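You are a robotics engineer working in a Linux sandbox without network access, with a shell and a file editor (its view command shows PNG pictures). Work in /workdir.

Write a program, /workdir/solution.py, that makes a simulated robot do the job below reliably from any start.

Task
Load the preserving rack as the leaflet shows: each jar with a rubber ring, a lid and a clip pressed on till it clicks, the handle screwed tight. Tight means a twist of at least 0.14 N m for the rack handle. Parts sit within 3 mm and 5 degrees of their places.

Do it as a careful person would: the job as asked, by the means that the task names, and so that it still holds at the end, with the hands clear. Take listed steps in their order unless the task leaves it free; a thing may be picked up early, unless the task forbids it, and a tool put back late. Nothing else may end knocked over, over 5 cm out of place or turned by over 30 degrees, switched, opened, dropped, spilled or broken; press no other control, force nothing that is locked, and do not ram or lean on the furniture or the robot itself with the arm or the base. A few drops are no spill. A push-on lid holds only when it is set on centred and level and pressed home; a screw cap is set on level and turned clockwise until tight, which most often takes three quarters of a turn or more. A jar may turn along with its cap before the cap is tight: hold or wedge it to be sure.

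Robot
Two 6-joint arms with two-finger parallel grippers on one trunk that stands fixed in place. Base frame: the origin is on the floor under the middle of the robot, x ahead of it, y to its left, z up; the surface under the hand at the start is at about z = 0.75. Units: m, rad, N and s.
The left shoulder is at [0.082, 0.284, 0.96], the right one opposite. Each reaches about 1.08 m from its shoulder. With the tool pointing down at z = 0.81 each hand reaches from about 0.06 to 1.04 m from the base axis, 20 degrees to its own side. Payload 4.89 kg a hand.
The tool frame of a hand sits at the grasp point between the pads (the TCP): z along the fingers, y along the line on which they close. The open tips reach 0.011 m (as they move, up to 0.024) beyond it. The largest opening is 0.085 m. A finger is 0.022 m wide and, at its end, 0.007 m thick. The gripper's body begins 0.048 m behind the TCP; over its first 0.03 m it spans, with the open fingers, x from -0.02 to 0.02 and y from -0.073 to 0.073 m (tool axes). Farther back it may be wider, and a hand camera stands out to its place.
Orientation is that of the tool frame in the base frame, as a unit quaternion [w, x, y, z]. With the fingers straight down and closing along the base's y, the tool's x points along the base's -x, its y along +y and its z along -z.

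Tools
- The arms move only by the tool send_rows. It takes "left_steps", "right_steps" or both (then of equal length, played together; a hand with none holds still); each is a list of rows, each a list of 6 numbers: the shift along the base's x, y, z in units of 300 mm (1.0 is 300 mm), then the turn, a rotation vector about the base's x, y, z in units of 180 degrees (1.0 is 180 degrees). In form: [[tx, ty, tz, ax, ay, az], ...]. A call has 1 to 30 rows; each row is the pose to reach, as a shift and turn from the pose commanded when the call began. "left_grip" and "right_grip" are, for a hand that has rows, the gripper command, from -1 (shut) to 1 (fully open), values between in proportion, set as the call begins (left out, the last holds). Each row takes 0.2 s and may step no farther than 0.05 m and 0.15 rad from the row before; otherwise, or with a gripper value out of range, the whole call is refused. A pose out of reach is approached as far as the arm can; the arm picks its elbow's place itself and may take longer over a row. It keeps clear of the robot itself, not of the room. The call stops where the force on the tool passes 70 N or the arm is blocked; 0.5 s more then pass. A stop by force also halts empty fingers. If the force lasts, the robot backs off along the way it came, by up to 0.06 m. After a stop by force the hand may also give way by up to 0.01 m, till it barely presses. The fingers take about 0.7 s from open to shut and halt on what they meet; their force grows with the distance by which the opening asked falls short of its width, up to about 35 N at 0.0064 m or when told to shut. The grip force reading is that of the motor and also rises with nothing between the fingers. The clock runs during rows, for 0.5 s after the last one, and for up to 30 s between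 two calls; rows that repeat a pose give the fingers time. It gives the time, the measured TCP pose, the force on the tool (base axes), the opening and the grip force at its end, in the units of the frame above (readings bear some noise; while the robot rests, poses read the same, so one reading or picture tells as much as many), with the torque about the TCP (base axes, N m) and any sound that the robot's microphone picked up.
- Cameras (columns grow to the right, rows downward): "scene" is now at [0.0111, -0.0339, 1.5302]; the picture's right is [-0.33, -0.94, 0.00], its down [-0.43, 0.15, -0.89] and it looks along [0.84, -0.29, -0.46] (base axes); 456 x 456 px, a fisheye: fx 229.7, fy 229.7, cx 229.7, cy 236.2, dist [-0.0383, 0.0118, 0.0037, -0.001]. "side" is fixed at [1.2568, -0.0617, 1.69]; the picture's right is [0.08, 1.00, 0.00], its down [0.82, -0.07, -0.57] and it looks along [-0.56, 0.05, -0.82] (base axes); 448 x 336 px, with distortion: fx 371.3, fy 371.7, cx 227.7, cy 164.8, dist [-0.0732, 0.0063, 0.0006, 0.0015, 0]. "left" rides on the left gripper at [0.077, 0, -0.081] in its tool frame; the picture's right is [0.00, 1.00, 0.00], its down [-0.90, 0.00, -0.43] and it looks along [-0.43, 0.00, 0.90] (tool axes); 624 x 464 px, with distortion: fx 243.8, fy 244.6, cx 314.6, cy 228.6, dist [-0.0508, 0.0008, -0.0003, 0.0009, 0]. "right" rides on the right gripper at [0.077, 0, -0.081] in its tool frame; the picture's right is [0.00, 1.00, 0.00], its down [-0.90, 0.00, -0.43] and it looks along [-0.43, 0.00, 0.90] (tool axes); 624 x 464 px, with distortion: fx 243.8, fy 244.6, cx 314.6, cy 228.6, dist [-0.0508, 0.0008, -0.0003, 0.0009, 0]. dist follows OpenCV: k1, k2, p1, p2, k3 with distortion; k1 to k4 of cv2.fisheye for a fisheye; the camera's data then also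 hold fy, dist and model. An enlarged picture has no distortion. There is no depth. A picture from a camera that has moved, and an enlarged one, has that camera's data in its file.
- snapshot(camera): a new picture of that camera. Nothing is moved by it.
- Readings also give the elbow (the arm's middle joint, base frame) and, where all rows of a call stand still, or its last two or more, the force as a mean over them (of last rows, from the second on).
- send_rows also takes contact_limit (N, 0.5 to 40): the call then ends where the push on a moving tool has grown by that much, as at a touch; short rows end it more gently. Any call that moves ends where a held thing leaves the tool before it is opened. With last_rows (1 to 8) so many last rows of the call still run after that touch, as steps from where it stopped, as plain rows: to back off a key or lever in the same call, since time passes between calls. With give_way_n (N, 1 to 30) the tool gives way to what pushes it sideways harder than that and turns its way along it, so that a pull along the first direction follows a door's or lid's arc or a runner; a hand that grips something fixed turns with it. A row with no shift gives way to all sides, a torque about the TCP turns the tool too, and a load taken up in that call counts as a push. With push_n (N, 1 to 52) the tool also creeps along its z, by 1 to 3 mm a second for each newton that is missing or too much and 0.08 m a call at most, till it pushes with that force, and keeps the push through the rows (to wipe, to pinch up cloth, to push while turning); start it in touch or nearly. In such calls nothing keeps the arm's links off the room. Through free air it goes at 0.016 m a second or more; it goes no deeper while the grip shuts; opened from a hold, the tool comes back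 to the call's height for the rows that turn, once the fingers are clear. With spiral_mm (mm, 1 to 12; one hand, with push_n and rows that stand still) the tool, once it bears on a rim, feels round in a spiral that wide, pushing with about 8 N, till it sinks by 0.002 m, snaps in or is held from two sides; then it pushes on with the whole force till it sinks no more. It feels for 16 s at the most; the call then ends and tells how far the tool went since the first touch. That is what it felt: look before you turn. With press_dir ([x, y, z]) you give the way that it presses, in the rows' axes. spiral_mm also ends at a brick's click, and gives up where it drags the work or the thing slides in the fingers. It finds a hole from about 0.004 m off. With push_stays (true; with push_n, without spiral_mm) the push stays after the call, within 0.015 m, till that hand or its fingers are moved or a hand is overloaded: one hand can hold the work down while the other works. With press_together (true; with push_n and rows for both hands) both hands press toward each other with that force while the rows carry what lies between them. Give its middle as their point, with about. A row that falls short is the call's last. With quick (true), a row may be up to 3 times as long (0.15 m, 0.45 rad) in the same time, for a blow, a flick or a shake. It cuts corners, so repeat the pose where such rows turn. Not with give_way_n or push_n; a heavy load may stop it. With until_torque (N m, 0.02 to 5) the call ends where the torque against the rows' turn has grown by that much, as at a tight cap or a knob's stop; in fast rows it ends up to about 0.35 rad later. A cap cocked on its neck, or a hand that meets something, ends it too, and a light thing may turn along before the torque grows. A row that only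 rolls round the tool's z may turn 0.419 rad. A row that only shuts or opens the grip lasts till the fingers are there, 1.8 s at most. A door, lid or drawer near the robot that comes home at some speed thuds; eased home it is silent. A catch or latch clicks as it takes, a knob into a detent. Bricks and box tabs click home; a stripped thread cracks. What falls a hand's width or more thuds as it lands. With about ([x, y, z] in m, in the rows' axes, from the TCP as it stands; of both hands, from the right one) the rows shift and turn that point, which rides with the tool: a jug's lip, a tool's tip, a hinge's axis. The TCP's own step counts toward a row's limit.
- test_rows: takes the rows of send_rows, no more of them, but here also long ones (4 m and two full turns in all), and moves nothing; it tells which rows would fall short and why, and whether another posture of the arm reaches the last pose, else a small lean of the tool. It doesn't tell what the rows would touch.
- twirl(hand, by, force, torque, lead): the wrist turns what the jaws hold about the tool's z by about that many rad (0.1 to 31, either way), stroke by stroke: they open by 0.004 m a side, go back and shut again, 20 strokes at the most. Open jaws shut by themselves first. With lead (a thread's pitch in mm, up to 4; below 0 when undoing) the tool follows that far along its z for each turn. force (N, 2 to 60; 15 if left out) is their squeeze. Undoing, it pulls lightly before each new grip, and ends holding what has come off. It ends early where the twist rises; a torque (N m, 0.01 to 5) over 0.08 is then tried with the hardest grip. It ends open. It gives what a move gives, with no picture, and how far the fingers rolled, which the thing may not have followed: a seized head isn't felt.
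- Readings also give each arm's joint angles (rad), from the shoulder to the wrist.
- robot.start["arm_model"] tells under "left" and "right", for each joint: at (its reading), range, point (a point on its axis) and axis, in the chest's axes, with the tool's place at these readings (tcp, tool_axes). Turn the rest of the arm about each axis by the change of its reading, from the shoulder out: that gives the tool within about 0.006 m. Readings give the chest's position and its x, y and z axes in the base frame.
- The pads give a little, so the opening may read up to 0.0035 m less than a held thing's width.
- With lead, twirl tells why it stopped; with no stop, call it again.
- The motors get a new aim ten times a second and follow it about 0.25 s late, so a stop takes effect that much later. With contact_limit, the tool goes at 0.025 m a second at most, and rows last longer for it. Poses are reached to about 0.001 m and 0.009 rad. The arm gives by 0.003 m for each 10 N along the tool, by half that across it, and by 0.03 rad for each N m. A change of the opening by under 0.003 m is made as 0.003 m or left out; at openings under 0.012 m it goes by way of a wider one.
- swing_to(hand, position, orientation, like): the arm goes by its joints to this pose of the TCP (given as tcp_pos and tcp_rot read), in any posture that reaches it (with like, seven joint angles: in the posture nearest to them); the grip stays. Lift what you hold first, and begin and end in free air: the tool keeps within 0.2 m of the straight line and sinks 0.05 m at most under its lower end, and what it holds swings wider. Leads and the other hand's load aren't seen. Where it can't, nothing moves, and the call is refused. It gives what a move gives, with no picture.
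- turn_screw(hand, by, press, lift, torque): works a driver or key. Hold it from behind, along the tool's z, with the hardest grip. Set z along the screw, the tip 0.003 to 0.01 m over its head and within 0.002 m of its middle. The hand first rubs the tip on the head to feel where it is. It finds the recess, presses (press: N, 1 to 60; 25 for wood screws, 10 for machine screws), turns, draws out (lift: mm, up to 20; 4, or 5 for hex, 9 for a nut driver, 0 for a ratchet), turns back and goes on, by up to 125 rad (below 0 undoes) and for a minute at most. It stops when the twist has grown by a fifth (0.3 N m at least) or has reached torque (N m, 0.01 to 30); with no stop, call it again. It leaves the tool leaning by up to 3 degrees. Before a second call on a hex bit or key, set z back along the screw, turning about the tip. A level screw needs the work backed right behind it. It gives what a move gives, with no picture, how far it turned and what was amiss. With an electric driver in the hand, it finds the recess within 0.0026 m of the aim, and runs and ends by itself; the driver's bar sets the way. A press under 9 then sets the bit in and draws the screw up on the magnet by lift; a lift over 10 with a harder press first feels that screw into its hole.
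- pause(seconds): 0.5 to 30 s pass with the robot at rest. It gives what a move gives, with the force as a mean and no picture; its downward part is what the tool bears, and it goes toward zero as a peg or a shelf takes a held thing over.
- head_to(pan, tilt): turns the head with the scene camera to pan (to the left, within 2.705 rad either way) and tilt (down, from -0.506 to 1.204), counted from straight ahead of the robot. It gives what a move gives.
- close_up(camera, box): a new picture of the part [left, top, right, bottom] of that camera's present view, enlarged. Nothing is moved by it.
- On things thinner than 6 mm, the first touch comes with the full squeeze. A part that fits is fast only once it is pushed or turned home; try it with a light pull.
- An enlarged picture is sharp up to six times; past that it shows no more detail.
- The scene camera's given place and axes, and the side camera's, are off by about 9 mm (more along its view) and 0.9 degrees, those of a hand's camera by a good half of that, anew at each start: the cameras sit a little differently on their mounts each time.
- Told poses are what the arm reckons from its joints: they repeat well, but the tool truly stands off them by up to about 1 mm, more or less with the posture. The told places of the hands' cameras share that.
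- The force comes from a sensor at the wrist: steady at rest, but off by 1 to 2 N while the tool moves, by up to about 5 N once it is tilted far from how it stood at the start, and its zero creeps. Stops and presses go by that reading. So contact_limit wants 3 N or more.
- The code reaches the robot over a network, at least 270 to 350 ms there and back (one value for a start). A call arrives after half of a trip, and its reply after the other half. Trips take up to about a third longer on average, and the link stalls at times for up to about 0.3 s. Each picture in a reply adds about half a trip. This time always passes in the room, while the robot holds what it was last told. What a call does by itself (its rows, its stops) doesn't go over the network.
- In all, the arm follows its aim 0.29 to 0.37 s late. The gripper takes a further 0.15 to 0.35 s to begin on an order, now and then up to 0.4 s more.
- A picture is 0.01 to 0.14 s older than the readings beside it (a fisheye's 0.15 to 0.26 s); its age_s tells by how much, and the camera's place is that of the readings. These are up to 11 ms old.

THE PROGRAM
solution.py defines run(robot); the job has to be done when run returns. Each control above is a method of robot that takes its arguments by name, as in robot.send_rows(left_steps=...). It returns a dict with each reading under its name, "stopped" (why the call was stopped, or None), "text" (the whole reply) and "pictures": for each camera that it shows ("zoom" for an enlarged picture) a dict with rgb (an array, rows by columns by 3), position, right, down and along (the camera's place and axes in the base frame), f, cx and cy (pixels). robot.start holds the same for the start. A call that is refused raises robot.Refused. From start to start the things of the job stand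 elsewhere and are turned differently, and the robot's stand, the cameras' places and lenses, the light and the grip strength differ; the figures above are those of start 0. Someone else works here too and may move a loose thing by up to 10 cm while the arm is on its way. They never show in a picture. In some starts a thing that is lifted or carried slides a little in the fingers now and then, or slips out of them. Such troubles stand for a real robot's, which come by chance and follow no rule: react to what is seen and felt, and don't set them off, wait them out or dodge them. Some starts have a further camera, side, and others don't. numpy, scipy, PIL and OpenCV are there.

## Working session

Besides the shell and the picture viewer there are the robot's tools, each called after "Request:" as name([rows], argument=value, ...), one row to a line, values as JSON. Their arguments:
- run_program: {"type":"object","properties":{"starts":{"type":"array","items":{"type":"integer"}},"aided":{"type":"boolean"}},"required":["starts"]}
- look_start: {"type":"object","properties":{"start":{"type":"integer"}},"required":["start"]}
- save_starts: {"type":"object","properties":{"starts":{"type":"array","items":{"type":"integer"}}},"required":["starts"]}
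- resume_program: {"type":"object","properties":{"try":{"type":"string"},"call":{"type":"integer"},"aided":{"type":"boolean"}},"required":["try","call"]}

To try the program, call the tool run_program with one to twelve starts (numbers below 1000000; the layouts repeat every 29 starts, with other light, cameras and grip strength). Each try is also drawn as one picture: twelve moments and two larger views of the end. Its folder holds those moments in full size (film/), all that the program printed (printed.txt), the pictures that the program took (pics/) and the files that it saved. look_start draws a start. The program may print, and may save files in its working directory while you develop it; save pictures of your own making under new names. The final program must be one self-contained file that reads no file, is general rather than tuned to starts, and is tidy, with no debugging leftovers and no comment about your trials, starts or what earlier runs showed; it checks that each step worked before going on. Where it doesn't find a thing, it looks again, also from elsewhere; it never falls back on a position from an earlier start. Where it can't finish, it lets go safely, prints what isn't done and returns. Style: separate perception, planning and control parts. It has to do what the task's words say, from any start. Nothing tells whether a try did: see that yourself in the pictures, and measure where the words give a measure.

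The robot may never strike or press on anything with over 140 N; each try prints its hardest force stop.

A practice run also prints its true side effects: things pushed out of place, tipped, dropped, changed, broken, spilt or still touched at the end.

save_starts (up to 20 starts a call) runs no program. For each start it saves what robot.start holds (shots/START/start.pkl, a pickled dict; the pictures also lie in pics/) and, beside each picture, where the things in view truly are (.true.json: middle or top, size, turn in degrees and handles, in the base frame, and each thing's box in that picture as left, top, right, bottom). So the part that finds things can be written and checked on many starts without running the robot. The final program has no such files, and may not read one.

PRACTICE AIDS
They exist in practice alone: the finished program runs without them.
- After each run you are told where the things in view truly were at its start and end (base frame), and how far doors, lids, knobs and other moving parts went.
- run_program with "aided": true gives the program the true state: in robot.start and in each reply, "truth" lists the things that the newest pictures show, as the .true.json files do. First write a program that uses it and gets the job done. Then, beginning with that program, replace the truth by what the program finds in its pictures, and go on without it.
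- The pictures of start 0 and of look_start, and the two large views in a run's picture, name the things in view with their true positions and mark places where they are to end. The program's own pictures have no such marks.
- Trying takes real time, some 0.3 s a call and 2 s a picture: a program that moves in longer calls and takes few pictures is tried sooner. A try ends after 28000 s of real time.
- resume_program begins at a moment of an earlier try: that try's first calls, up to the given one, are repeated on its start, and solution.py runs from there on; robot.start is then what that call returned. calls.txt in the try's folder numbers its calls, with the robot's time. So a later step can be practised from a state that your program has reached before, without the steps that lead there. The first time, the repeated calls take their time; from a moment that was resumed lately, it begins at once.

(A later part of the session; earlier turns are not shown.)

Request:
run_program(starts=[58,61,62,63,65,66,67,69,73,79,81,84], aided=true)

```text
start 58: the program ran to its end; ended at 1276 s after 444 calls; force stops 0; side effects: none; picture: runs/028_start58/film.png
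truly, at the start (base frame, m): plum jar middle [0.642, 0.131, 0.804], turned 134.0 degrees; rubber ring middle [0.675, -0.2, 0.77], turned -90.0 degrees; glass lid middle [0.567, -0.169, 0.756], turned -153.0 degrees; plum jar middle [0.755, 0.135, 0.804], turned -90.0 degrees; rubber ring middle [0.755, -0.2, 0.77], turned -90.0 degrees; glass lid middle [0.806, -0.328, 0.768], turned -172.0 degrees; plum jar middle [0.835, 0.135, 0.804], turned -90.0 degrees; rubber ring middle [0.835, -0.2, 0.77], turned -90.0 degrees; glass lid middle [0.938, -0.381, 0.765], turned 76.0 degrees; plum jar middle [0.934, 0.138, 0.804], turned -76.0 degrees; rubber ring middle [0.915, -0.2, 0.77], turned -90.0 degrees; glass lid middle [0.915, -0.285, 0.768], turned -90.0 degrees; spring clip middle [0.631, 0.24, 0.769], turned 107.0 degrees; spring clip middle [0.768, 0.312, 0.768], turned -70.0 degrees; spring clip middle [0.744, 0.202, 0.769], turned 175.0 degrees; spring clip middle [0.93, 0.261, 0.769], turned -22.0 degrees
truly, at the end (base frame, m): plum jar middle [0.877, -0.075, 0.809], turned 152.0 degrees; rubber ring middle [0.877, 0.016, 0.843], turned -31.0 degrees; glass lid middle [0.878, 0.016, 0.851], turned -153.0 degrees; plum jar middle [0.877, 0.016, 0.809], turned -89.0 degrees; rubber ring middle [0.877, -0.075, 0.843], turned -87.0 degrees; glass lid middle [0.877, -0.075, 0.851], turned -171.0 degrees; plum jar middle [0.785, 0.015, 0.809], turned -91.0 degrees; rubber ring middle [0.785, -0.077, 0.843], turned -87.0 degrees; glass lid middle [0.785, -0.078, 0.851], turned 105.0 degrees; plum jar middle [0.785, -0.077, 0.809], turned -75.0 degrees; rubber ring middle [0.785, 0.014, 0.843], turned -86.0 degrees; glass lid middle [0.785, 0.014, 0.851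], turned -87.0 degrees; spring clip middle [0.785, -0.077, 0.853], turned 91.0 degrees; spring clip middle [0.877, 0.016, 0.853], turned 89.0 degrees; spring clip middle [0.877, -0.075, 0.853], turned 91.0 degrees; spring clip middle [0.785, 0.015, 0.853], turned -90.0 degrees
jar 1: the jar is no longer where it was
The rack is loaded.
missing [] cpu 98 wall 2111 pics 103 calls 444

start 61: the program ran to its end; ended at 1455 s after 489 calls; force stops 0; side effects: none; picture: runs/028_start61/film.png
truly, at the start (base frame, m): plum jar middle [0.579, 0.038, 0.792], turned -101.0 degrees; rubber ring middle [0.675, -0.25, 0.77], turned -90.0 degrees; glass lid middle [0.636, -0.354, 0.768], turned 156.0 degrees; plum jar middle [0.755, 0.085, 0.804], turned -90.0 degrees; rubber ring middle [0.755, -0.25, 0.77], turned -90.0 degrees; glass lid middle [0.75, -0.365, 0.768], turned 82.0 degrees; plum jar middle [0.835, 0.085, 0.804], turned -90.0 degrees; rubber ring middle [0.835, -0.25, 0.77], turned -90.0 degrees; glass lid middle [0.868, -0.351, 0.768], turned -4.0 degrees; plum jar middle [0.932, 0.13, 0.804], turned -56.0 degrees; rubber ring middle [0.915, -0.25, 0.77], turned -90.0 degrees; glass lid middle [0.953, -0.425, 0.764], turned -115.0 degrees; spring clip middle [0.663, -0.14, 0.769], turned -152.0 degrees; spring clip middle [0.827, 0.234, 0.769], turned -67.0 degrees; spring clip middle [0.737, 0.209, 0.769], turned -169.0 degrees; spring clip middle [0.948, 0.242, 0.769], turned -177.0 degrees
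truly, at the end (base frame, m): plum jar middle [0.877, -0.034, 0.809], turned -102.0 degrees; rubber ring middle [0.877, -0.034, 0.843], turned -132.0 degrees; glass lid middle [0.878, -0.034, 0.851], turned 159.0 degrees; plum jar middle [0.784, -0.034, 0.809], turned -86.0 degrees; rubber ring middle [0.784, -0.126, 0.843], turned -91.0 degrees; glass lid middle [0.876, -0.125, 0.851], turned 85.0 degrees; plum jar middle [0.876, -0.126, 0.809], turned -86.0 degrees; rubber ring middle [0.875, -0.126, 0.843], turned -90.0 degrees; glass lid middle [0.784, -0.035, 0.851], turned -4.0 degrees; plum jar middle [0.784, -0.125, 0.809], turned -55.0 degrees; rubber ring middle [0.784, -0.035, 0.843], turned -89.0 degrees; glass lid middle [0.783, -0.126, 0.851], turned -95.0 degrees; spring clip middle [0.784, -0.125, 0.853], turned -90.0 degrees; spring clip middle [0.877, -0.034, 0.853], turned -90.0 degrees; spring clip middle [0.876, -0.126, 0.853], turned 90.0 degrees; spring clip middle [0.784, -0.034, 0.853], turned -89.0 degrees
jar 2: the jar is no longer where it was
The rack is loaded.
missing [] cpu 127 wall 2305 pics 113 calls 489

start 62: the program ran to its end; ended at 1358 s after 466 calls; force stops 0; side effects: none; picture: runs/028_start62/film.png
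truly, at the start (base frame, m): plum jar middle [0.616, 0.051, 0.777], turned -90.0 degrees; rubber ring middle [0.725, -0.25, 0.77], turned -90.0 degrees; glass lid middle [0.737, -0.168, 0.768], turned 75.0 degrees; plum jar middle [0.805, 0.085, 0.804], turned -90.0 degrees; rubber ring middle [0.805, -0.25, 0.77], turned -90.0 degrees; glass lid middle [0.805, -0.335, 0.768], turned -90.0 degrees; plum jar middle [0.892, 0.108, 0.804], turned 96.0 degrees; rubber ring middle [0.885, -0.25, 0.77], turned -90.0 degrees; glass lid middle [0.853, -0.426, 0.767], turned 25.0 degrees; plum jar middle [0.965, 0.085, 0.804], turned -90.0 degrees; rubber ring middle [0.965, -0.25, 0.77], turned -90.0 degrees; glass lid middle [1.005, -0.353, 0.768], turned 115.0 degrees; spring clip middle [0.686, 0.239, 0.769], turned 167.0 degrees; spring clip middle [0.865, 0.262, 0.766], turned 147.0 degrees; spring clip middle [0.885, 0.165, 0.782], turned 0.0 degrees; spring clip middle [0.946, 0.213, 0.769], turned 57.0 degrees
truly, at the end (base frame, m): plum jar middle [0.833, -0.127, 0.809], turned -120.0 degrees; rubber ring middle [0.833, -0.035, 0.843], turned -91.0 degrees; glass lid middle [0.924, -0.128, 0.851], turned 76.0 degrees; plum jar middle [0.925, -0.035, 0.809], turned -121.0 degrees; rubber ring middle [0.925, -0.034, 0.843], turned -152.0 degrees; glass lid middle [0.834, -0.035, 0.851], turned -91.0 degrees; plum jar middle [0.924, -0.127, 0.809], turned 96.0 degrees; rubber ring middle [0.924, -0.128, 0.843], turned -148.0 degrees; glass lid middle [0.925, -0.034, 0.851], turned 134.0 degrees; plum jar middle [0.833, -0.035, 0.809], turned -90.0 degrees; rubber ring middle [0.833, -0.128, 0.843], turned -89.0 degrees; glass lid middle [0.833, -0.127,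 0.851], turned 118.0 degrees; spring clip middle [0.924, -0.127, 0.853], turned 90.0 degrees; spring clip middle [0.833, -0.035, 0.853], turned 90.0 degrees; spring clip middle [0.925, -0.035, 0.853], turned 89.0 degrees; spring clip middle [0.833, -0.127, 0.853], turned -90.0 degrees
The rack is loaded.
missing [] cpu 98 wall 2207 pics 102 calls 466

start 63: the program ran to its end; ended at 1546 s after 531 calls; force stops 0; side effects: none; picture: runs/028_start63/film.png
truly, at the start (base frame, m): plum jar middle [0.648, -0.002, 0.792], turned -21.0 degrees; rubber ring middle [0.725, -0.2, 0.77], turned -90.0 degrees; glass lid middle [0.636, -0.169, 0.756], turned 122.0 degrees; plum jar middle [0.805, 0.135, 0.804], turned -90.0 degrees; rubber ring middle [0.805, -0.2, 0.77], turned -90.0 degrees; glass lid middle [0.942, -0.374, 0.767], turned 151.0 degrees; plum jar middle [0.885, 0.135, 0.804], turned -90.0 degrees; rubber ring middle [0.885, -0.2, 0.77], turned -90.0 degrees; glass lid middle [0.794, -0.384, 0.764], turned -142.0 degrees; plum jar middle [0.978, 0.164, 0.804], turned 79.0 degrees; rubber ring middle [0.965, -0.2, 0.77], turned -90.0 degrees; glass lid middle [0.841, -0.277, 0.768], turned -113.0 degrees; spring clip middle [0.748, 0.301, 0.769], turned 104.0 degrees; spring clip middle [0.805, 0.215, 0.782], turned 0.0 degrees; spring clip middle [0.846, 0.279, 0.769], turned -111.0 degrees; spring clip middle [0.938, 0.29, 0.769], turned -113.0 degrees
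truly, at the end (base frame, m): plum jar middle [0.924, 0.016, 0.809], turned 23.0 degrees; rubber ring middle [0.925, 0.016, 0.843], turned -33.0 degrees; glass lid middle [0.925, -0.075, 0.851], turned 138.0 degrees; plum jar middle [0.925, -0.075, 0.809], turned -88.0 degrees; rubber ring middle [0.925, -0.074, 0.843], turned -148.0 degrees; glass lid middle [0.925, 0.016, 0.851], turned -108.0 degrees; plum jar middle [0.831, 0.015, 0.809], turned -91.0 degrees; rubber ring middle [0.831, 0.015, 0.843], turned -88.0 degrees; glass lid middle [0.83, -0.076, 0.851], turned -118.0 degrees; plum jar middle [0.831, -0.076, 0.809], turned 78.0 degrees; rubber ring middle [0.83, -0.076, 0.843], turned -92.0 degrees; glass lid middle [0.83, 0.015, 0.851], turned -110.0 degrees; spring clip middle [0.831, 0.015, 0.853], turned 91.0 degrees; spring clip middle [0.831, -0.076, 0.853], turned 90.0 degrees; spring clip middle [0.924, 0.016, 0.853], turned 91.0 degrees; spring clip middle [0.925, -0.075, 0.853], turned 90.0 degrees
clip 4: the fingers met something on the way to the clip
clip 4: the fingers did not get hold of the clip
clip 4: the clip is no longer where it was
The rack is loaded.
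missing [] cpu 160 wall 2461 pics 126 calls 531

start 65: the program ran to its end; ended at 1367 s after 482 calls; force stops 0; side effects: none; picture: runs/028_start65/film.png
truly, at the start (base frame, m): plum jar middle [0.555, -0.036, 0.777], turned 96.0 degrees; rubber ring middle [0.675, -0.35, 0.77], turned -90.0 degrees; glass lid middle [0.554, -0.179, 0.756], turned -60.0 degrees; plum jar middle [0.755, -0.015, 0.804], turned -90.0 degrees; rubber ring middle [0.755, -0.35, 0.77], turned -90.0 degrees; glass lid middle [0.913, -0.517, 0.768], turned -93.0 degrees; plum jar middle [0.836, 0.012, 0.804], turned -52.0 degrees; rubber ring middle [0.835, -0.35, 0.77], turned -90.0 degrees; glass lid middle [0.808, -0.436, 0.768], turned -96.0 degrees; plum jar middle [0.927, 0.011, 0.804], turned -57.0 degrees; rubber ring middle [0.915, -0.35, 0.77], turned -90.0 degrees; glass lid middle [0.788, -0.523, 0.768], turned -85.0 degrees; spring clip middle [0.636, -0.09, 0.769], turned 123.0 degrees; spring clip middle [0.753, 0.133, 0.769], turned 172.0 degrees; spring clip middle [0.852, 0.111, 0.769], turned 3.0 degrees; spring clip middle [0.954, 0.129, 0.769], turned -37.0 degrees
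truly, at the end (base frame, m): plum jar middle [0.785, -0.227, 0.809], turned 156.0 degrees; rubber ring middle [0.785, -0.227, 0.843], turned -94.0 degrees; glass lid middle [0.877, -0.134, 0.851], turned -60.0 degrees; plum jar middle [0.876, -0.134, 0.809], turned -91.0 degrees; rubber ring middle [0.876, -0.135, 0.843], turned -86.0 degrees; glass lid middle [0.877, -0.226, 0.851], turned -93.0 degrees; plum jar middle [0.877, -0.226, 0.809], turned -50.0 degrees; rubber ring middle [0.877, -0.226, 0.843], turned -91.0 degrees; glass lid middle [0.783, -0.133, 0.851], turned -94.0 degrees; plum jar middle [0.784, -0.134, 0.809], turned -43.0 degrees; rubber ring middle [0.783, -0.134, 0.843], turned -91.0 degrees; glass lid middle [0.784, -0.227, 0.851], turned -155.0 degrees; spring clip middle [0.784, -0.134, 0.853], turned 91.0 degrees; spring clip middle [0.877, -0.226, 0.853], turned 91.0 degrees; spring clip middle [0.876, -0.134, 0.853], turned -90.0 degrees; spring clip middle [0.785, -0.227, 0.853], turned -89.0 degrees
jar 1: the jar is no longer where it was
The rack is loaded.
missing [] cpu 114 wall 2163 pics 110 calls 482

start 66: the program ran to its end; ended at 1320 s after 494 calls; force stops 0; side effects: none; picture: runs/028_start66/film.png
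truly, at the start (base frame, m): plum jar middle [0.549, 0.138, 0.777], turned 83.0 degrees; rubber ring middle [0.675, -0.3, 0.77], turned -90.0 degrees; glass lid middle [0.677, -0.429, 0.768], turned 79.0 degrees; plum jar middle [0.755, 0.035, 0.804], turned -90.0 degrees; rubber ring middle [0.755, -0.3, 0.77], turned -90.0 degrees; glass lid middle [0.76, -0.447, 0.768], turned 109.0 degrees; plum jar middle [0.835, 0.035, 0.804], turned -90.0 degrees; rubber ring middle [0.835, -0.3, 0.77], turned -90.0 degrees; glass lid middle [0.847, -0.422, 0.768], turned -171.0 degrees; plum jar middle [0.915, 0.035, 0.804], turned -90.0 degrees; rubber ring middle [0.915, -0.3, 0.77], turned -90.0 degrees; glass lid middle [0.954, -0.447, 0.768], turned -92.0 degrees; spring clip middle [0.579, 0.049, 0.757], turned -42.0 degrees; spring clip middle [0.855, 0.199, 0.769], turned -85.0 degrees; spring clip middle [0.748, 0.185, 0.769], turned -12.0 degrees; spring clip middle [0.961, 0.118, 0.768], turned -25.0 degrees
truly, at the end (base frame, m): plum jar middle [0.785, -0.176, 0.809], turned 104.0 degrees; rubber ring middle [0.785, -0.175, 0.843], turned -90.0 degrees; glass lid middle [0.786, -0.176, 0.851], turned 77.0 degrees; plum jar middle [0.877, -0.085, 0.809], turned -90.0 degrees; rubber ring middle [0.877, -0.085, 0.843], turned -92.0 degrees; glass lid middle [0.786, -0.084, 0.851], turned 107.0 degrees; plum jar middle [0.876, -0.176, 0.809], turned -92.0 degrees; rubber ring middle [0.785, -0.085, 0.843], turned -89.0 degrees; glass lid middle [0.877, -0.084, 0.851], turned -171.0 degrees; plum jar middle [0.785, -0.084, 0.809], turned -86.0 degrees; rubber ring middle [0.877, -0.175, 0.843], turned -91.0 degrees; glass lid middle [0.877, -0.176, 0.851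], turned -91.0 degrees; spring clip middle [0.877, -0.085, 0.853], turned -90.0 degrees; spring clip middle [0.855, 0.199, 0.769], turned -85.0 degrees; spring clip middle [0.748, 0.185, 0.769], turned -12.0 degrees; spring clip middle [0.963, 0.118, 0.768], turned -23.0 degrees
clip 2: the right arm was stopped on its way
clip 2: the right arm was stopped on its way
clip 2: the right arm was stopped on its way
clip 2: the right arm was stopped on its way
clip 2: the right arm was stopped on its way
clip 2: the right arm was stopped on its way
clip 2: the right arm was stopped on its way
clip 2: the right arm was stopped on its way
clip 2: the right arm was stopped on its way
clip 3: the right arm was stopped on its way
clip 3: the right arm was stopped on its way
clip 3: the right arm was stopped on its way
clip 3: the right arm was stopped on its way
clip 3: the right arm was stopped on its way
clip 3: the right arm was stopped on its way
ABORT
missing ['clip 2', 'clip 3', 'clip 4', 'handle'] cpu 154 wall 1922 pics 118 calls 494

start 67: the program ran to its end; ended at 1414 s after 469 calls; force stops 0; side effects: none; picture: runs/028_start67/film.png
truly, at the start (base frame, m): plum jar middle [0.545, -0.242, 0.777], turned 81.0 degrees; rubber ring middle [0.675, -0.35, 0.77], turned -90.0 degrees; glass lid middle [0.726, -0.524, 0.767], turned 111.0 degrees; plum jar middle [0.755, -0.015, 0.804], turned -90.0 degrees; rubber ring middle [0.755, -0.35, 0.77], turned -90.0 degrees; glass lid middle [0.755, -0.435, 0.768], turned -90.0 degrees; plum jar middle [0.835, -0.015, 0.804], turned -90.0 degrees; rubber ring middle [0.835, -0.35, 0.77], turned -90.0 degrees; glass lid middle [0.832, -0.513, 0.768], turned -94.0 degrees; plum jar middle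 [0.935, -0.006, 0.804], turned 20.0 degrees; rubber ring middle [0.915, -0.35, 0.77], turned -90.0 degrees; glass lid middle [0.926, -0.533, 0.765], turned 180.0 degrees; spring clip middle [0.646, -0.085, 0.769], turned 161.0 degrees; spring clip middle [0.864, 0.133, 0.769], turned 175.0 degrees; spring clip middle [0.957, 0.123, 0.769], turned -133.0 degrees; spring clip middle [0.758, 0.156, 0.769], turned 171.0 degrees
truly, at the end (base frame, m): plum jar middle [0.785, -0.226, 0.809], turned 94.0 degrees; rubber ring middle [0.785, -0.225, 0.843], turned -92.0 degrees; glass lid middle [0.785, -0.225, 0.851], turned 31.0 degrees; plum jar middle [0.877, -0.134, 0.809], turned -91.0 degrees; rubber ring middle [0.877, -0.134, 0.843], turned -86.0 degrees; glass lid middle [0.877, -0.134, 0.851], turned -90.0 degrees; plum jar middle [0.876, -0.225, 0.809], turned -91.0 degrees; rubber ring middle [0.783, -0.132, 0.843], turned -94.0 degrees; glass lid middle [0.876, -0.225, 0.851], turned -94.0 degrees; plum jar middle [0.784, -0.133, 0.809], turned 34.0 degrees; rubber ring middle [0.875, -0.225, 0.843], turned -89.0 degrees; glass lid middle [0.783, -0.133, 0.851], turned -152.0 degrees; spring clip middle [0.876, -0.225, 0.853], turned 91.0 degrees; spring clip middle [0.784, -0.133, 0.853], turned 90.0 degrees; spring clip middle [0.785, -0.226, 0.853], turned 90.0 degrees; spring clip middle [0.877, -0.134, 0.853], turned 90.0 degrees
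The rack is loaded.
missing [] cpu 151 wall 2122 pics 119 calls 469

start 69: the program ran to its end; ended at 1611 s after 537 calls; force stops 0; side effects: none; picture: runs/028_start69/film.png
truly, at the start (base frame, m): plum jar middle [0.627, -0.125, 0.792], turned -170.0 degrees; rubber ring middle [0.725, -0.25, 0.77], turned -90.0 degrees; glass lid middle [0.682, -0.332, 0.768], turned -128.0 degrees; plum jar middle [0.805, 0.085, 0.804], turned -90.0 degrees; rubber ring middle [0.805, -0.25, 0.77], turned -90.0 degrees; glass lid middle [0.927, -0.429, 0.766], turned -86.0 degrees; plum jar middle [0.885, 0.085, 0.804], turned -90.0 degrees; rubber ring middle [0.885, -0.25, 0.77], turned -90.0 degrees; glass lid middle [0.79, -0.429, 0.765], turned -49.0 degrees; plum jar middle [0.964, 0.132, 0.804], turned 75.0 degrees; rubber ring middle [0.965, -0.25, 0.77], turned -90.0 degrees; glass lid middle [0.944, -0.348, 0.768], turned -55.0 degrees; spring clip middle [0.671, -0.037, 0.765], turned -89.0 degrees; spring clip middle [0.862, 0.192, 0.769], turned 105.0 degrees; spring clip middle [1.015, 0.251, 0.768], turned 6.0 degrees; spring clip middle [0.797, 0.201, 0.769], turned -131.0 degrees
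truly, at the end (base frame, m): plum jar middle [0.928, -0.034, 0.809], turned 174.0 degrees; rubber ring middle [0.928, -0.034, 0.843], turned -150.0 degrees; glass lid middle [0.928, -0.126, 0.851], turned -129.0 degrees; plum jar middle [0.928, -0.126, 0.809], turned -90.0 degrees; rubber ring middle [0.835, -0.034, 0.843], turned -91.0 degrees; glass lid middle [0.928, -0.033, 0.851], turned 5.0 degrees; plum jar middle [0.836, -0.034, 0.809], turned -91.0 degrees; rubber ring middle [0.927, -0.126, 0.843], turned -151.0 degrees; glass lid middle [0.835, -0.126, 0.851], turned -24.0 degrees; plum jar middle [0.835, -0.126, 0.809], turned 74.0 degrees; rubber ring middle [0.835, -0.126, 0.843], turned -93.0 degrees; glass lid middle [0.836, -0.034, 0.851], turned -56.0 degrees; spring clip middle [0.928, -0.126, 0.853], turned -90.0 degrees; spring clip middle [0.836, -0.034, 0.853], turned -90.0 degrees; spring clip middle [0.835, -0.126, 0.853], turned -90.0 degrees; spring clip middle [0.928, -0.034, 0.853], turned 90.0 degrees
clip 1: the fingers did not get hold of the clip
clip 1: the clip is no longer where it was
The rack is loaded.
missing [] cpu 151 wall 2514 pics 118 calls 537

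start 73: the program ran to its end; ended at 1618 s after 556 calls; force stops 0; side effects: none; picture: runs/028_start73/film.png
truly, at the start (base frame, m): plum jar middle [0.649, 0.215, 0.792], turned -91.0 degrees; rubber ring middle [0.725, -0.25, 0.77], turned -90.0 degrees; glass lid middle [0.576, -0.073, 0.756], turned -14.0 degrees; plum jar middle [0.805, 0.085, 0.804], turned -90.0 degrees; rubber ring middle [0.805, -0.25, 0.77], turned -90.0 degrees; glass lid middle [0.885, -0.413, 0.768], turned 164.0 degrees; plum jar middle [0.885, 0.085, 0.804], turned -90.0 degrees; rubber ring middle [0.885, -0.25, 0.77], turned -90.0 degrees; glass lid middle [0.862, -0.323, 0.768], turned 105.0 degrees; plum jar middle [0.965, 0.085, 0.804], turned -90.0 degrees; rubber ring middle [0.965, -0.25, 0.77], turned -90.0 degrees; glass lid middle [0.98, -0.393, 0.768], turned 130.0 degrees; spring clip middle [0.647, 0.06, 0.757], turned 14.0 degrees; spring clip middle [0.826, 0.171, 0.769], turned 83.0 degrees; spring clip middle [0.844, 0.254, 0.769], turned -16.0 degrees; spring clip middle [0.97, 0.264, 0.768], turned -102.0 degrees
truly, at the end (base frame, m): plum jar middle [0.927, -0.032, 0.809], turned -77.0 degrees; rubber ring middle [0.927, -0.123, 0.843], turned 14.0 degrees; glass lid middle [0.928, -0.032, 0.851], turned 14.0 degrees; plum jar middle [0.927, -0.124, 0.809], turned -90.0 degrees; rubber ring middle [0.926, -0.032, 0.843], turned -152.0 degrees; glass lid middle [0.835, -0.032, 0.851], turned 165.0 degrees; plum jar middle [0.834, -0.032, 0.809], turned -89.0 degrees; rubber ring middle [0.834, -0.031, 0.843], turned -91.0 degrees; glass lid middle [0.835, -0.124, 0.851], turned 103.0 degrees; plum jar middle [0.835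, -0.124, 0.809], turned -86.0 degrees; rubber ring middle [0.834, -0.124, 0.843], turned -90.0 degrees; glass lid middle [0.928, -0.124, 0.851], turned 129.0 degrees; spring clip middle [0.834, -0.032, 0.853], turned -90.0 degrees; spring clip middle [0.927, -0.124, 0.853], turned -89.0 degrees; spring clip middle [0.927, -0.032, 0.853], turned -90.0 degrees; spring clip middle [0.835, -0.124, 0.853], turned 90.0 degrees
jar 4: the jar is no longer where it was
ring 1: the ring does not go down
The rack is loaded.
missing [] cpu 161 wall 2576 pics 132 calls 556

start 79: the program ran to its end; ended at 1490 s after 508 calls; force stops 0; side effects: none; picture: runs/028_start79/film.png
truly, at the start (base frame, m): plum jar middle [0.705, 0.205, 0.804], turned -148.0 degrees; rubber ring middle [0.725, -0.25, 0.77], turned -90.0 degrees; glass lid middle [0.715, -0.147, 0.768], turned 114.0 degrees; plum jar middle [0.805, 0.085, 0.804], turned -90.0 degrees; rubber ring middle [0.805, -0.25, 0.77], turned -90.0 degrees; glass lid middle [0.931, -0.408, 0.768], turned 176.0 degrees; plum jar middle [0.879, 0.077, 0.804], turned 110.0 degrees; rubber ring middle [0.885, -0.25, 0.77], turned -90.0 degrees; glass lid middle [0.843, -0.339, 0.768], turned -41.0 degrees; plum jar middle [0.965, 0.085, 0.804], turned -90.0 degrees; rubber ring middle [0.965, -0.25, 0.77], turned -90.0 degrees; glass lid middle [1.015, -0.391, 0.767], turned -78.0 degrees; spring clip middle [0.652, 0.063, 0.757], turned 76.0 degrees; spring clip middle [0.846, 0.2, 0.769], turned 174.0 degrees; spring clip middle [0.913, 0.251, 0.769], turned -20.0 degrees; spring clip middle [0.914, 0.193, 0.769], turned 97.0 degrees
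truly, at the end (base frame, m): plum jar middle [0.927, -0.034, 0.809], turned -117.0 degrees; rubber ring middle [0.928, -0.034, 0.843], turned -150.0 degrees; glass lid middle [0.928, -0.034, 0.851], turned 115.0 degrees; plum jar middle [0.926, -0.125, 0.809], turned -90.0 degrees; rubber ring middle [0.836, -0.035, 0.843], turned -89.0 degrees; glass lid middle [0.926, -0.125, 0.851], turned 178.0 degrees; plum jar middle [0.836, -0.035, 0.809], turned 109.0 degrees; rubber ring middle [0.927, -0.125, 0.843], turned -151.0 degrees; glass lid middle [0.836, -0.035, 0.851], turned -40.0 degrees; plum jar middle [0.834, -0.126, 0.809], turned -122.0 degrees; rubber ring middle [0.834, -0.126, 0.843], turned -88.0 degrees; glass lid middle [0.834, -0.127, 0.851], turned -17.0 degrees; spring clip middle [0.652, 0.063, 0.757], turned 76.0 degrees; spring clip middle [0.927, -0.034, 0.853], turned 90.0 degrees; spring clip middle [0.926, -0.125, 0.853], turned -90.0 degrees; spring clip middle [0.914, 0.193, 0.769], turned 97.0 degrees
clip 3: the right arm was stopped on its way
clip 3: the right arm was stopped on its way
clip 3: the right arm was stopped on its way
clip 3: the right arm was stopped on its way
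clip 3: the right arm was stopped on its way
clip 3: the right arm was stopped on its way
clip 3: the right arm was stopped on its way
clip 3: the right arm was stopped on its way
clip 3: the right arm was stopped on its way
clip 4: the right arm was stopped on its way
clip 4: the right arm was stopped on its way
clip 4: the right arm was stopped on its way
clip 4: the right arm was stopped on its way
clip 4: the right arm was stopped on its way
clip 4: the right arm was stopped on its way
ABORT
missing ['clip 3', 'clip 4', 'handle'] cpu 120 wall 2070 pics 105 calls 508

start 81: the program ran to its end; ended at 1715 s after 601 calls; force stops 0; side effects: none; picture: runs/028_start81/film.png
truly, at the start (base frame, m): plum jar middle [0.543, 0.216, 0.777], turned -91.0 degrees; rubber ring middle [0.675, -0.2, 0.77], turned -90.0 degrees; glass lid middle [0.605, 0.004, 0.763], turned -54.0 degrees; plum jar middle [0.755, 0.135, 0.804], turned -90.0 degrees; rubber ring middle [0.755, -0.2, 0.77], turned -90.0 degrees; glass lid middle [0.859, -0.377, 0.766], turned 26.0 degrees; plum jar middle [0.835, 0.135, 0.804], turned -90.0 degrees; rubber ring middle [0.835, -0.2, 0.77], turned -90.0 degrees; glass lid middle [0.917, -0.282, 0.768], turned 52.0 degrees; plum jar middle [0.915, 0.135, 0.804], turned -90.0 degrees; rubber ring middle [0.915, -0.2, 0.77], turned -90.0 degrees; glass lid middle [0.953, -0.371, 0.764], turned 157.0 degrees; spring clip middle [0.613, 0.091, 0.763], turned 89.0 degrees; spring clip middle [0.808, 0.279, 0.769], turned 167.0 degrees; spring clip middle [0.939, 0.262, 0.769], turned -54.0 degrees; spring clip middle [0.915, 0.215, 0.782], turned 0.0 degrees
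truly, at the end (base frame, m): plum jar middle [0.785, -0.076, 0.809], turned -92.0 degrees; rubber ring middle [0.875, 0.017, 0.843], turned -31.0 degrees; glass lid middle [0.875, 0.016, 0.851], turned -174.0 degrees; plum jar middle [0.876, 0.017, 0.809], turned -136.0 degrees; rubber ring middle [0.877, -0.076, 0.843], turned -88.0 degrees; glass lid middle [0.786, 0.016, 0.851], turned 73.0 degrees; plum jar middle [0.877, -0.076, 0.809], turned -148.0 degrees; rubber ring middle [0.786, -0.076, 0.843], turned -91.0 degrees; glass lid middle [0.877, -0.076, 0.851], turned 51.0 degrees; plum jar middle [0.785, 0.016, 0.809], turned -92.0 degrees; rubber ring middle [0.785, 0.016, 0.843], turned -90.0 degrees; glass lid middle [0.786, -0.076, 0.851], turned -178.0 degrees; spring clip middle [0.876, 0.017, 0.853], turned 90.0 degrees; spring clip middle [0.877, -0.076, 0.853], turned 90.0 degrees; spring clip middle [0.785, 0.016, 0.853], turned -89.0 degrees; spring clip middle [0.785, -0.076, 0.853], turned -90.0 degrees
ring 4: it does not sit well
clip 1: it did not click
lid 3: it does not sit well
clip 2: the fingers met something on the way to the clip
clip 3: the fingers met something on the way to the clip
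clip 4: the fingers did not get hold of the clip
clip 4: the clip is no longer where it was
The rack is loaded.
missing [] cpu 192 wall 2749 pics 137 calls 601

start 84: the program ran to its end; ended at 1743 s after 535 calls; force stops 0; side effects: none; picture: runs/028_start84/film.png
truly, at the start (base frame, m): plum jar middle [0.66, -0.122, 0.804], turned -89.0 degrees; rubber ring middle [0.675, -0.2, 0.77], turned -90.0 degrees; glass lid middle [0.667, -0.302, 0.768], turned 110.0 degrees; plum jar middle [0.755, 0.135, 0.804], turned -90.0 degrees; rubber ring middle [0.755, -0.2, 0.77], turned -90.0 degrees; glass lid middle [0.747, -0.358, 0.768], turned -90.0 degrees; plum jar middle [0.835, 0.135, 0.804], turned -90.0 degrees; rubber ring middle [0.835, -0.2, 0.77], turned -90.0 degrees; glass lid middle [0.831, -0.352, 0.768], turned -166.0 degrees; plum jar middle [0.909, 0.125, 0.804], turned 172.0 degrees; rubber ring middle [0.915, -0.2, 0.77], turned -90.0 degrees; glass lid middle [0.931, -0.279, 0.768], turned 33.0 degrees; spring clip middle [0.583, 0.004, 0.757], turned 129.0 degrees; spring clip middle [0.755, 0.215, 0.782], turned 0.0 degrees; spring clip middle [0.737, 0.317, 0.767], turned 91.0 degrees; spring clip middle [0.813, 0.271, 0.769], turned -161.0 degrees
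truly, at the end (base frame, m): plum jar middle [0.873, -0.078, 0.809], turned -88.0 degrees; rubber ring middle [0.874, 0.012, 0.843], turned -32.0 degrees; glass lid middle [0.784, 0.014, 0.851], turned 110.0 degrees; plum jar middle [0.875, 0.012, 0.809], turned -150.0 degrees; rubber ring middle [0.873, -0.079, 0.843], turned -89.0 degrees; glass lid middle [0.875, 0.012, 0.851], turned -166.0 degrees; plum jar middle [0.784, 0.014, 0.809], turned -90.0 degrees; rubber ring middle [0.835, -0.2, 0.77], turned -90.0 degrees; glass lid middle [0.831, -0.352, 0.768], turned -166.0 degrees; plum jar middle [0.948, -0.012, 0.789], turned -160.0 degrees; rubber ring middle [0.784, 0.013, 0.843], turned -89.0 degrees; glass lid middle [0.873, -0.078, 0.851], turned 31.0 degrees; spring clip middle [0.784, 0.014, 0.853], turned -91.0 degrees; spring clip middle [0.875, 0.012, 0.853], turned -92.0 degrees; spring clip middle [0.873, -0.078, 0.853], turned -90.0 degrees; spring clip middle [0.813, 0.271, 0.769], turned -158.0 degrees
jar 1: the left arm was stopped on its way
jar 4: the jar is no longer where it was
jar 4: the jar is no longer where it was
jar 4: no jar is in sight
jar 4: no jar is in sight
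jar 4: the jar is no longer where it was
jar 4: the fingers can't get at a jar
jar 4: the fingers can't get at a jar
jar 4: the jar is no longer where it was
jar 4: the jar is no longer where it was
Not done: jar 4, ring 4, lid 4, clip 4
missing ['jar 4', 'ring 4', 'lid 4', 'clip 4'] cpu 469 wall 2728 pics 176 calls 535
```

```bash
cd /workdir/dev; rm -rf ../runs/*/pics; grep -n -m1 "!!" ../runs/028_start66/log.txt; awk '/MOVE clip 1/{f=1} f' ../runs/028_start66/log.txt | head -40 | cut -c1-260; echo; awk '/MOVE clip 2/{f=1} f' ../runs/028_start79/log.txt | head -42 | cut -c1-260
```

```text
176: 931.7 !! clip 2: the right arm was stopped on its way
 824.0 MOVE clip 1 #314 wall1340 left grip 12 (558.4,25.8,778.0) t30 y-133 to aside(540.0,0.0,757.0) t90 c10.8
 832.5   feel (558.4,25.8,778.0) t30 y-133 short 0.2 0.8N off [0.5 0. ]
 835.5   hold True 22.0
 845.5   held p101 True s0.71 d[ 0.1 -1.8 -3.8] r0.5 err[ 0.3 -1.6 -3.5] tt1
 850.8     # 324 send_rows   [546.6  22.3 800.3] F [-1.8, 0.8, 0.0] w 0.022 stopped in row 11 (left hand): the force on the tool changed by as much as was asked; the commanded pose now l
 850.8   feel (546.2,22.5,804.1) t60 y-105 short -3.8 1.3N off [ 0.4 -0.2]
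 864.8   again p102 True clip (541.9,2.4,770.4) t0 s0.59 d[1.5 2.6 3.7] r0.2 err[0.9 1.4 0.4] tt0
 864.8 MOVE clip 1 #329 wall1381 right grip 3 (541.2,-0.3,804.4) t8 y-105 to place c0.1
 873.0   feel (541.2,-0.3,804.4) t8 y-105 short 0.2 0.8N off [-0.3 -0.4]
 876.2   hold True 22.0
 894.5   held p103 True s0.59 d[-0.5  0.9 -5.7] r2.8 err[0.2 1.2 1.1] tt2
 894.5   mark p104 True d[-0.3  0.5  0. ] r0.0 err[0.5 0.9 0.5] tt0
 900.2     # 340 send_rows   [877.  -83.2 895.7] F [-0.5, 0.3, 0.7] w 0.022 stopped in row 10 (right hand): the force on the tool changed by as much as was asked; the commanded pose now 
 900.2   feel (876.6,-83.4,893.4) t5 y180 short 2.3 1.3N off [0.4 0.2]
 902.6     # 341 send_rows 15  [876.9 -82.6 894.4] F [-2.4, -0.4, 15.2] w 0.022
 905.0     # 342 send_rows 24  [876.9 -83.  892.7] F [-5.2, -1.3, 23.0] w 0.022 heard: snap
 925.8     # 351 send_rows  WARY [935.2  25.3 847.2] F [2.5, 1.2, 0.0] w 0.07 stopped in row 3 (right hand): the force on the tool changed by as much as was asked; the commanded pose now l
 929.9     # 353 send_rows  WARY [935.2  26.1 846.6] F [2.2, 1.1, 0.4] w 0.07 stopped in row 2 (right hand): the force on the tool changed by as much as was asked; the commanded pose now l
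 931.7 !! clip 2: the right arm was stopped on its way
 941.4   watch p105 d[0. 0. 0.] r0.0
 953.3     # 361 send_rows  WARY [935.   26.  846.6] F [1.9, 1.3, 0.6] w 0.07 stopped in row 3 (right hand): the force on the tool changed by as much as was asked; the commanded pose now l
 957.3     # 363 send_rows  WARY [935.1  25.  847.2] F [2.1, 1.4, 0.3] w 0.07 stopped in row 2 (right hand): the force on the tool changed by as much as was asked; the commanded pose now l
 959.1 !! clip 2: the right arm was stopped on its way
 968.8   watch p106 d[0. 0. 0.] r0.0
 981.0     # 371 send_rows  WARY [935.8  25.4 846.7] F [2.4, 1.3, 0.0] w 0.07 stopped in row 3 (right hand): the force on the tool changed by as much as was asked; the commanded pose now l
 985.0     # 373 send_rows  WARY [934.5  25.6 847.3] F [1.5, 1.3, 0.4] w 0.07 stopped in row 2 (right hand): the force on the tool changed by as much as was asked; the commanded pose now l
 986.9 !! clip 2: the right arm was stopped on its way
 996.6   watch p107 d[0. 0. 0.] r0.0
1008.7     # 381 send_rows  WARY [935.2  26.3 846.7] F [1.8, 1.1, 0.1] w 0.07 stopped in row 3 (right hand): the force on the tool changed by as much as was asked; the commanded pose now l
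1012.8     # 383 send_rows  WARY [934.8  25.2 846.8] F [2.5, 1.2, 0.3] w 0.07 stopped in row 2 (right hand): the force on the tool changed by as much as was asked; the commanded pose now l
1014.5 !! clip 2: the right arm was stopped on its way
1024.2   watch p108 d[0. 0. 0.] r0.0
1036.6     # 391 send_rows  WARY [935.3  26.1 846.4] F [2.8, 1.3, 0.9] w 0.07 stopped in row 3 (right hand): the force on the tool changed by as much as was asked; the commanded pose now l
1040.6     # 393 send_rows  WARY [935.9  24.7 847.6] F [2.1, 1.4, 0.4] w 0.07 stopped in row 2 (right hand): the force on the tool changed by as much as was asked; the commanded pose now l
1042.4 !! clip 2: the right arm was stopped on its way
1052.1   watch p109 d[0. 0. 0.] r0.0
1064.3     # 401 send_rows  WARY [935.3  25.5 846.6] F [2.4, 1.1, 0.1] w 0.07 stopped in row 3 (right hand): the force on the tool changed by as much as was asked; the commanded pose now l
1068.3     # 403 send_rows  WARY [935.5  25.4 845.8] F [2.0, 1.3, 0.9] w 0.07 stopped in row 2 (right hand): the force on the tool changed by as much as was asked; the commanded pose now l
1070.2 !! clip 2: the right arm was stopped on its way
1079.9   watch p110 d[0. 0. 0.] r0.0

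 914.0 MOVE clip 2 #321 wall1424 left grip 22 (910.8,247.9,785.5) t30 y-110 to aside(540.0,-80.0,757.0) t90 c11.2
 922.5   feel (910.8,247.9,785.5) t30 y-110 short 0.2 0.3N off [-0.2 -0.4]
 926.5   hold True 62.8
 953.0   held p88 True s0.72 d[-0.5 -0.7 -0.1] r0.3 err[-0.4  0.2 -1.2] tt0
 958.3     # 337 send_rows   [544.8 -63.5 774.6] F [0.5, -0.4, 1.4] w 0.0628 stopped in row 10 (left hand): the force on the tool changed by as much as was asked; the commanded pose now l
 958.3   feel (544.6,-63.3,775.7) t60 y-104 short -1.1 1.6N off [ 0.2 -0.2]
 972.5   again p89 True clip (541.9,-81.4,770.4) t0 s0.62 d[ 1.6 -1.1  1.1] r0.4 err[ 0.9 -1.4  0.4] tt0
 972.5 MOVE clip 2 #342 wall1496 right grip 3 (541.2,-84.1,804.4) t8 y-105 to place c0.3
 980.8   feel (541.2,-84.1,804.4) t8 y-105 short 0.6 0.6N off [ 0.  -0.2]
 984.1   hold True 22.0
1008.5   held p90 True s0.62 d[ 0.4 -0.5  0.8] r1.4 err[ 0.9 -1.6  0.9] tt0
1008.5   mark p91 True d[-0.3  0.7  0. ] r0.0 err[ 0.7 -1.7  0.5] tt0
1014.4     # 354 send_rows   [ 923.4 -126.2  889. ] F [-1.8, 0.2, 1.2] w 0.022 stopped in row 10 (right hand): the force on the tool changed by as much as was asked; the commanded pose now 
1014.4   feel (923.7,-126.8,887.2) t7 y-179 short 1.8 0.7N off [-0.3  0.6]
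1016.8     # 355 send_rows 15  [ 923.6 -126.4  888.4] F [-2.2, -0.4, 14.6] w 0.022
1019.3     # 356 send_rows 24  [ 923.7 -126.3  887.4] F [-6.0, -0.6, 24.5] w 0.022 heard: snap
1042.6     # 365 send_rows  WARY [706.7  36.4 848.7] F [2.7, 3.7, -0.5] w 0.0712 stopped in row 3 (right hand): the force on the tool changed by as much as was asked; the commanded pose now l
1046.6     # 367 send_rows  WARY [706.8  37.2 848.5] F [3.1, 3.8, -0.4] w 0.0712 stopped in row 1 (right hand): the force on the tool changed by as much as was asked; the commanded pose now l
1048.4 !! clip 3: the right arm was stopped on its way
1059.6   watch p92 d[ 1.7 -3.4  0. ] r0.3
1074.1     # 375 send_rows  WARY [706.7  36.5 848.5] F [2.5, 3.9, 0.0] w 0.0712 stopped in row 3 (right hand): the force on the tool changed by as much as was asked; the commanded pose now l
1078.3     # 377 send_rows  WARY [707.8  37.7 845.7] F [2.2, 3.1, -0.3] w 0.0712 stopped in row 2 (right hand): the force on the tool changed by as much as was asked; the commanded pose now l
1080.2 !! clip 3: the right arm was stopped on its way
1091.4   watch p93 d[0. 0. 0.] r0.0
1105.9     # 385 send_rows  WARY [707.4  36.5 849. ] F [2.6, 3.4, -0.2] w 0.0712 stopped in row 3 (right hand): the force on the tool changed by as much as was asked; the commanded pose now l
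1109.8     # 387 send_rows  WARY [706.8  37.1 848.5] F [2.8, 3.7, 0.0] w 0.0712 stopped in row 1 (right hand): the force on the tool changed by as much as was asked; the commanded pose now l
1111.7 !! clip 3: the right arm was stopped on its way
1123.0   watch p94 d[0. 0. 0.] r0.0
1137.4     # 395 send_rows  WARY [707.8  37.9 845.7] F [2.8, 3.2, -0.3] w 0.0712 stopped in row 4 (right hand): the force on the tool changed by as much as was asked; the commanded pose now l
1141.4     # 397 send_rows  WARY [706.1  37.  848.9] F [3.1, 3.7, -0.2] w 0.0712 stopped in row 1 (right hand): the force on the tool changed by as much as was asked; the commanded pose now l
1143.3 !! clip 3: the right arm was stopped on its way
1154.5   watch p95 d[0. 0. 0.] r0.0
1168.8     # 405 send_rows  WARY [707.   37.5 848.9] F [2.9, 3.7, -0.6] w 0.0712 stopped in row 3 (right hand): the force on the tool changed by as much as was asked; the commanded pose now l
1172.7     # 407 send_rows  WARY [707.   37.7 848.4] F [2.9, 3.6, -0.7] w 0.0712 stopped in row 1 (right hand): the force on the tool changed by as much as was asked; the commanded pose now l
1174.5 !! clip 3: the right arm was stopped on its way
1185.7   watch p96 d[0. 0. 0.] r0.0
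1200.1     # 415 send_rows  WARY [705.1  37.  847.7] F [2.9, 4.1, -0.8] w 0.0712 stopped in row 3 (right hand): the force on the tool changed by as much as was asked; the commanded pose now l
1204.2     # 417 send_rows  WARY [706.8  38.2 845.1] F [2.8, 3.8, -0.5] w 0.0712 stopped in row 2 (right hand): the force on the tool changed by as much as was asked; the commanded pose now l
1206.1 !! clip 3: the right arm was stopped on its way
1217.4   watch p97 d[0. 0. 0.] r0.0
1232.1     # 425 send_rows  WARY [707.2  37.4 845.1] F [3.0, 3.9, -0.5] w 0.0712 stopped in row 4 (right hand): the force on the tool changed by as much as was asked; the commanded pose now l
1236.0     # 427 send_rows  WARY [706.2  37.  849.4] F [3.4, 4.0, -0.8] w 0.0712 stopped in row 1 (right hand): the force on the tool changed by as much as was asked; the commanded pose now l
```

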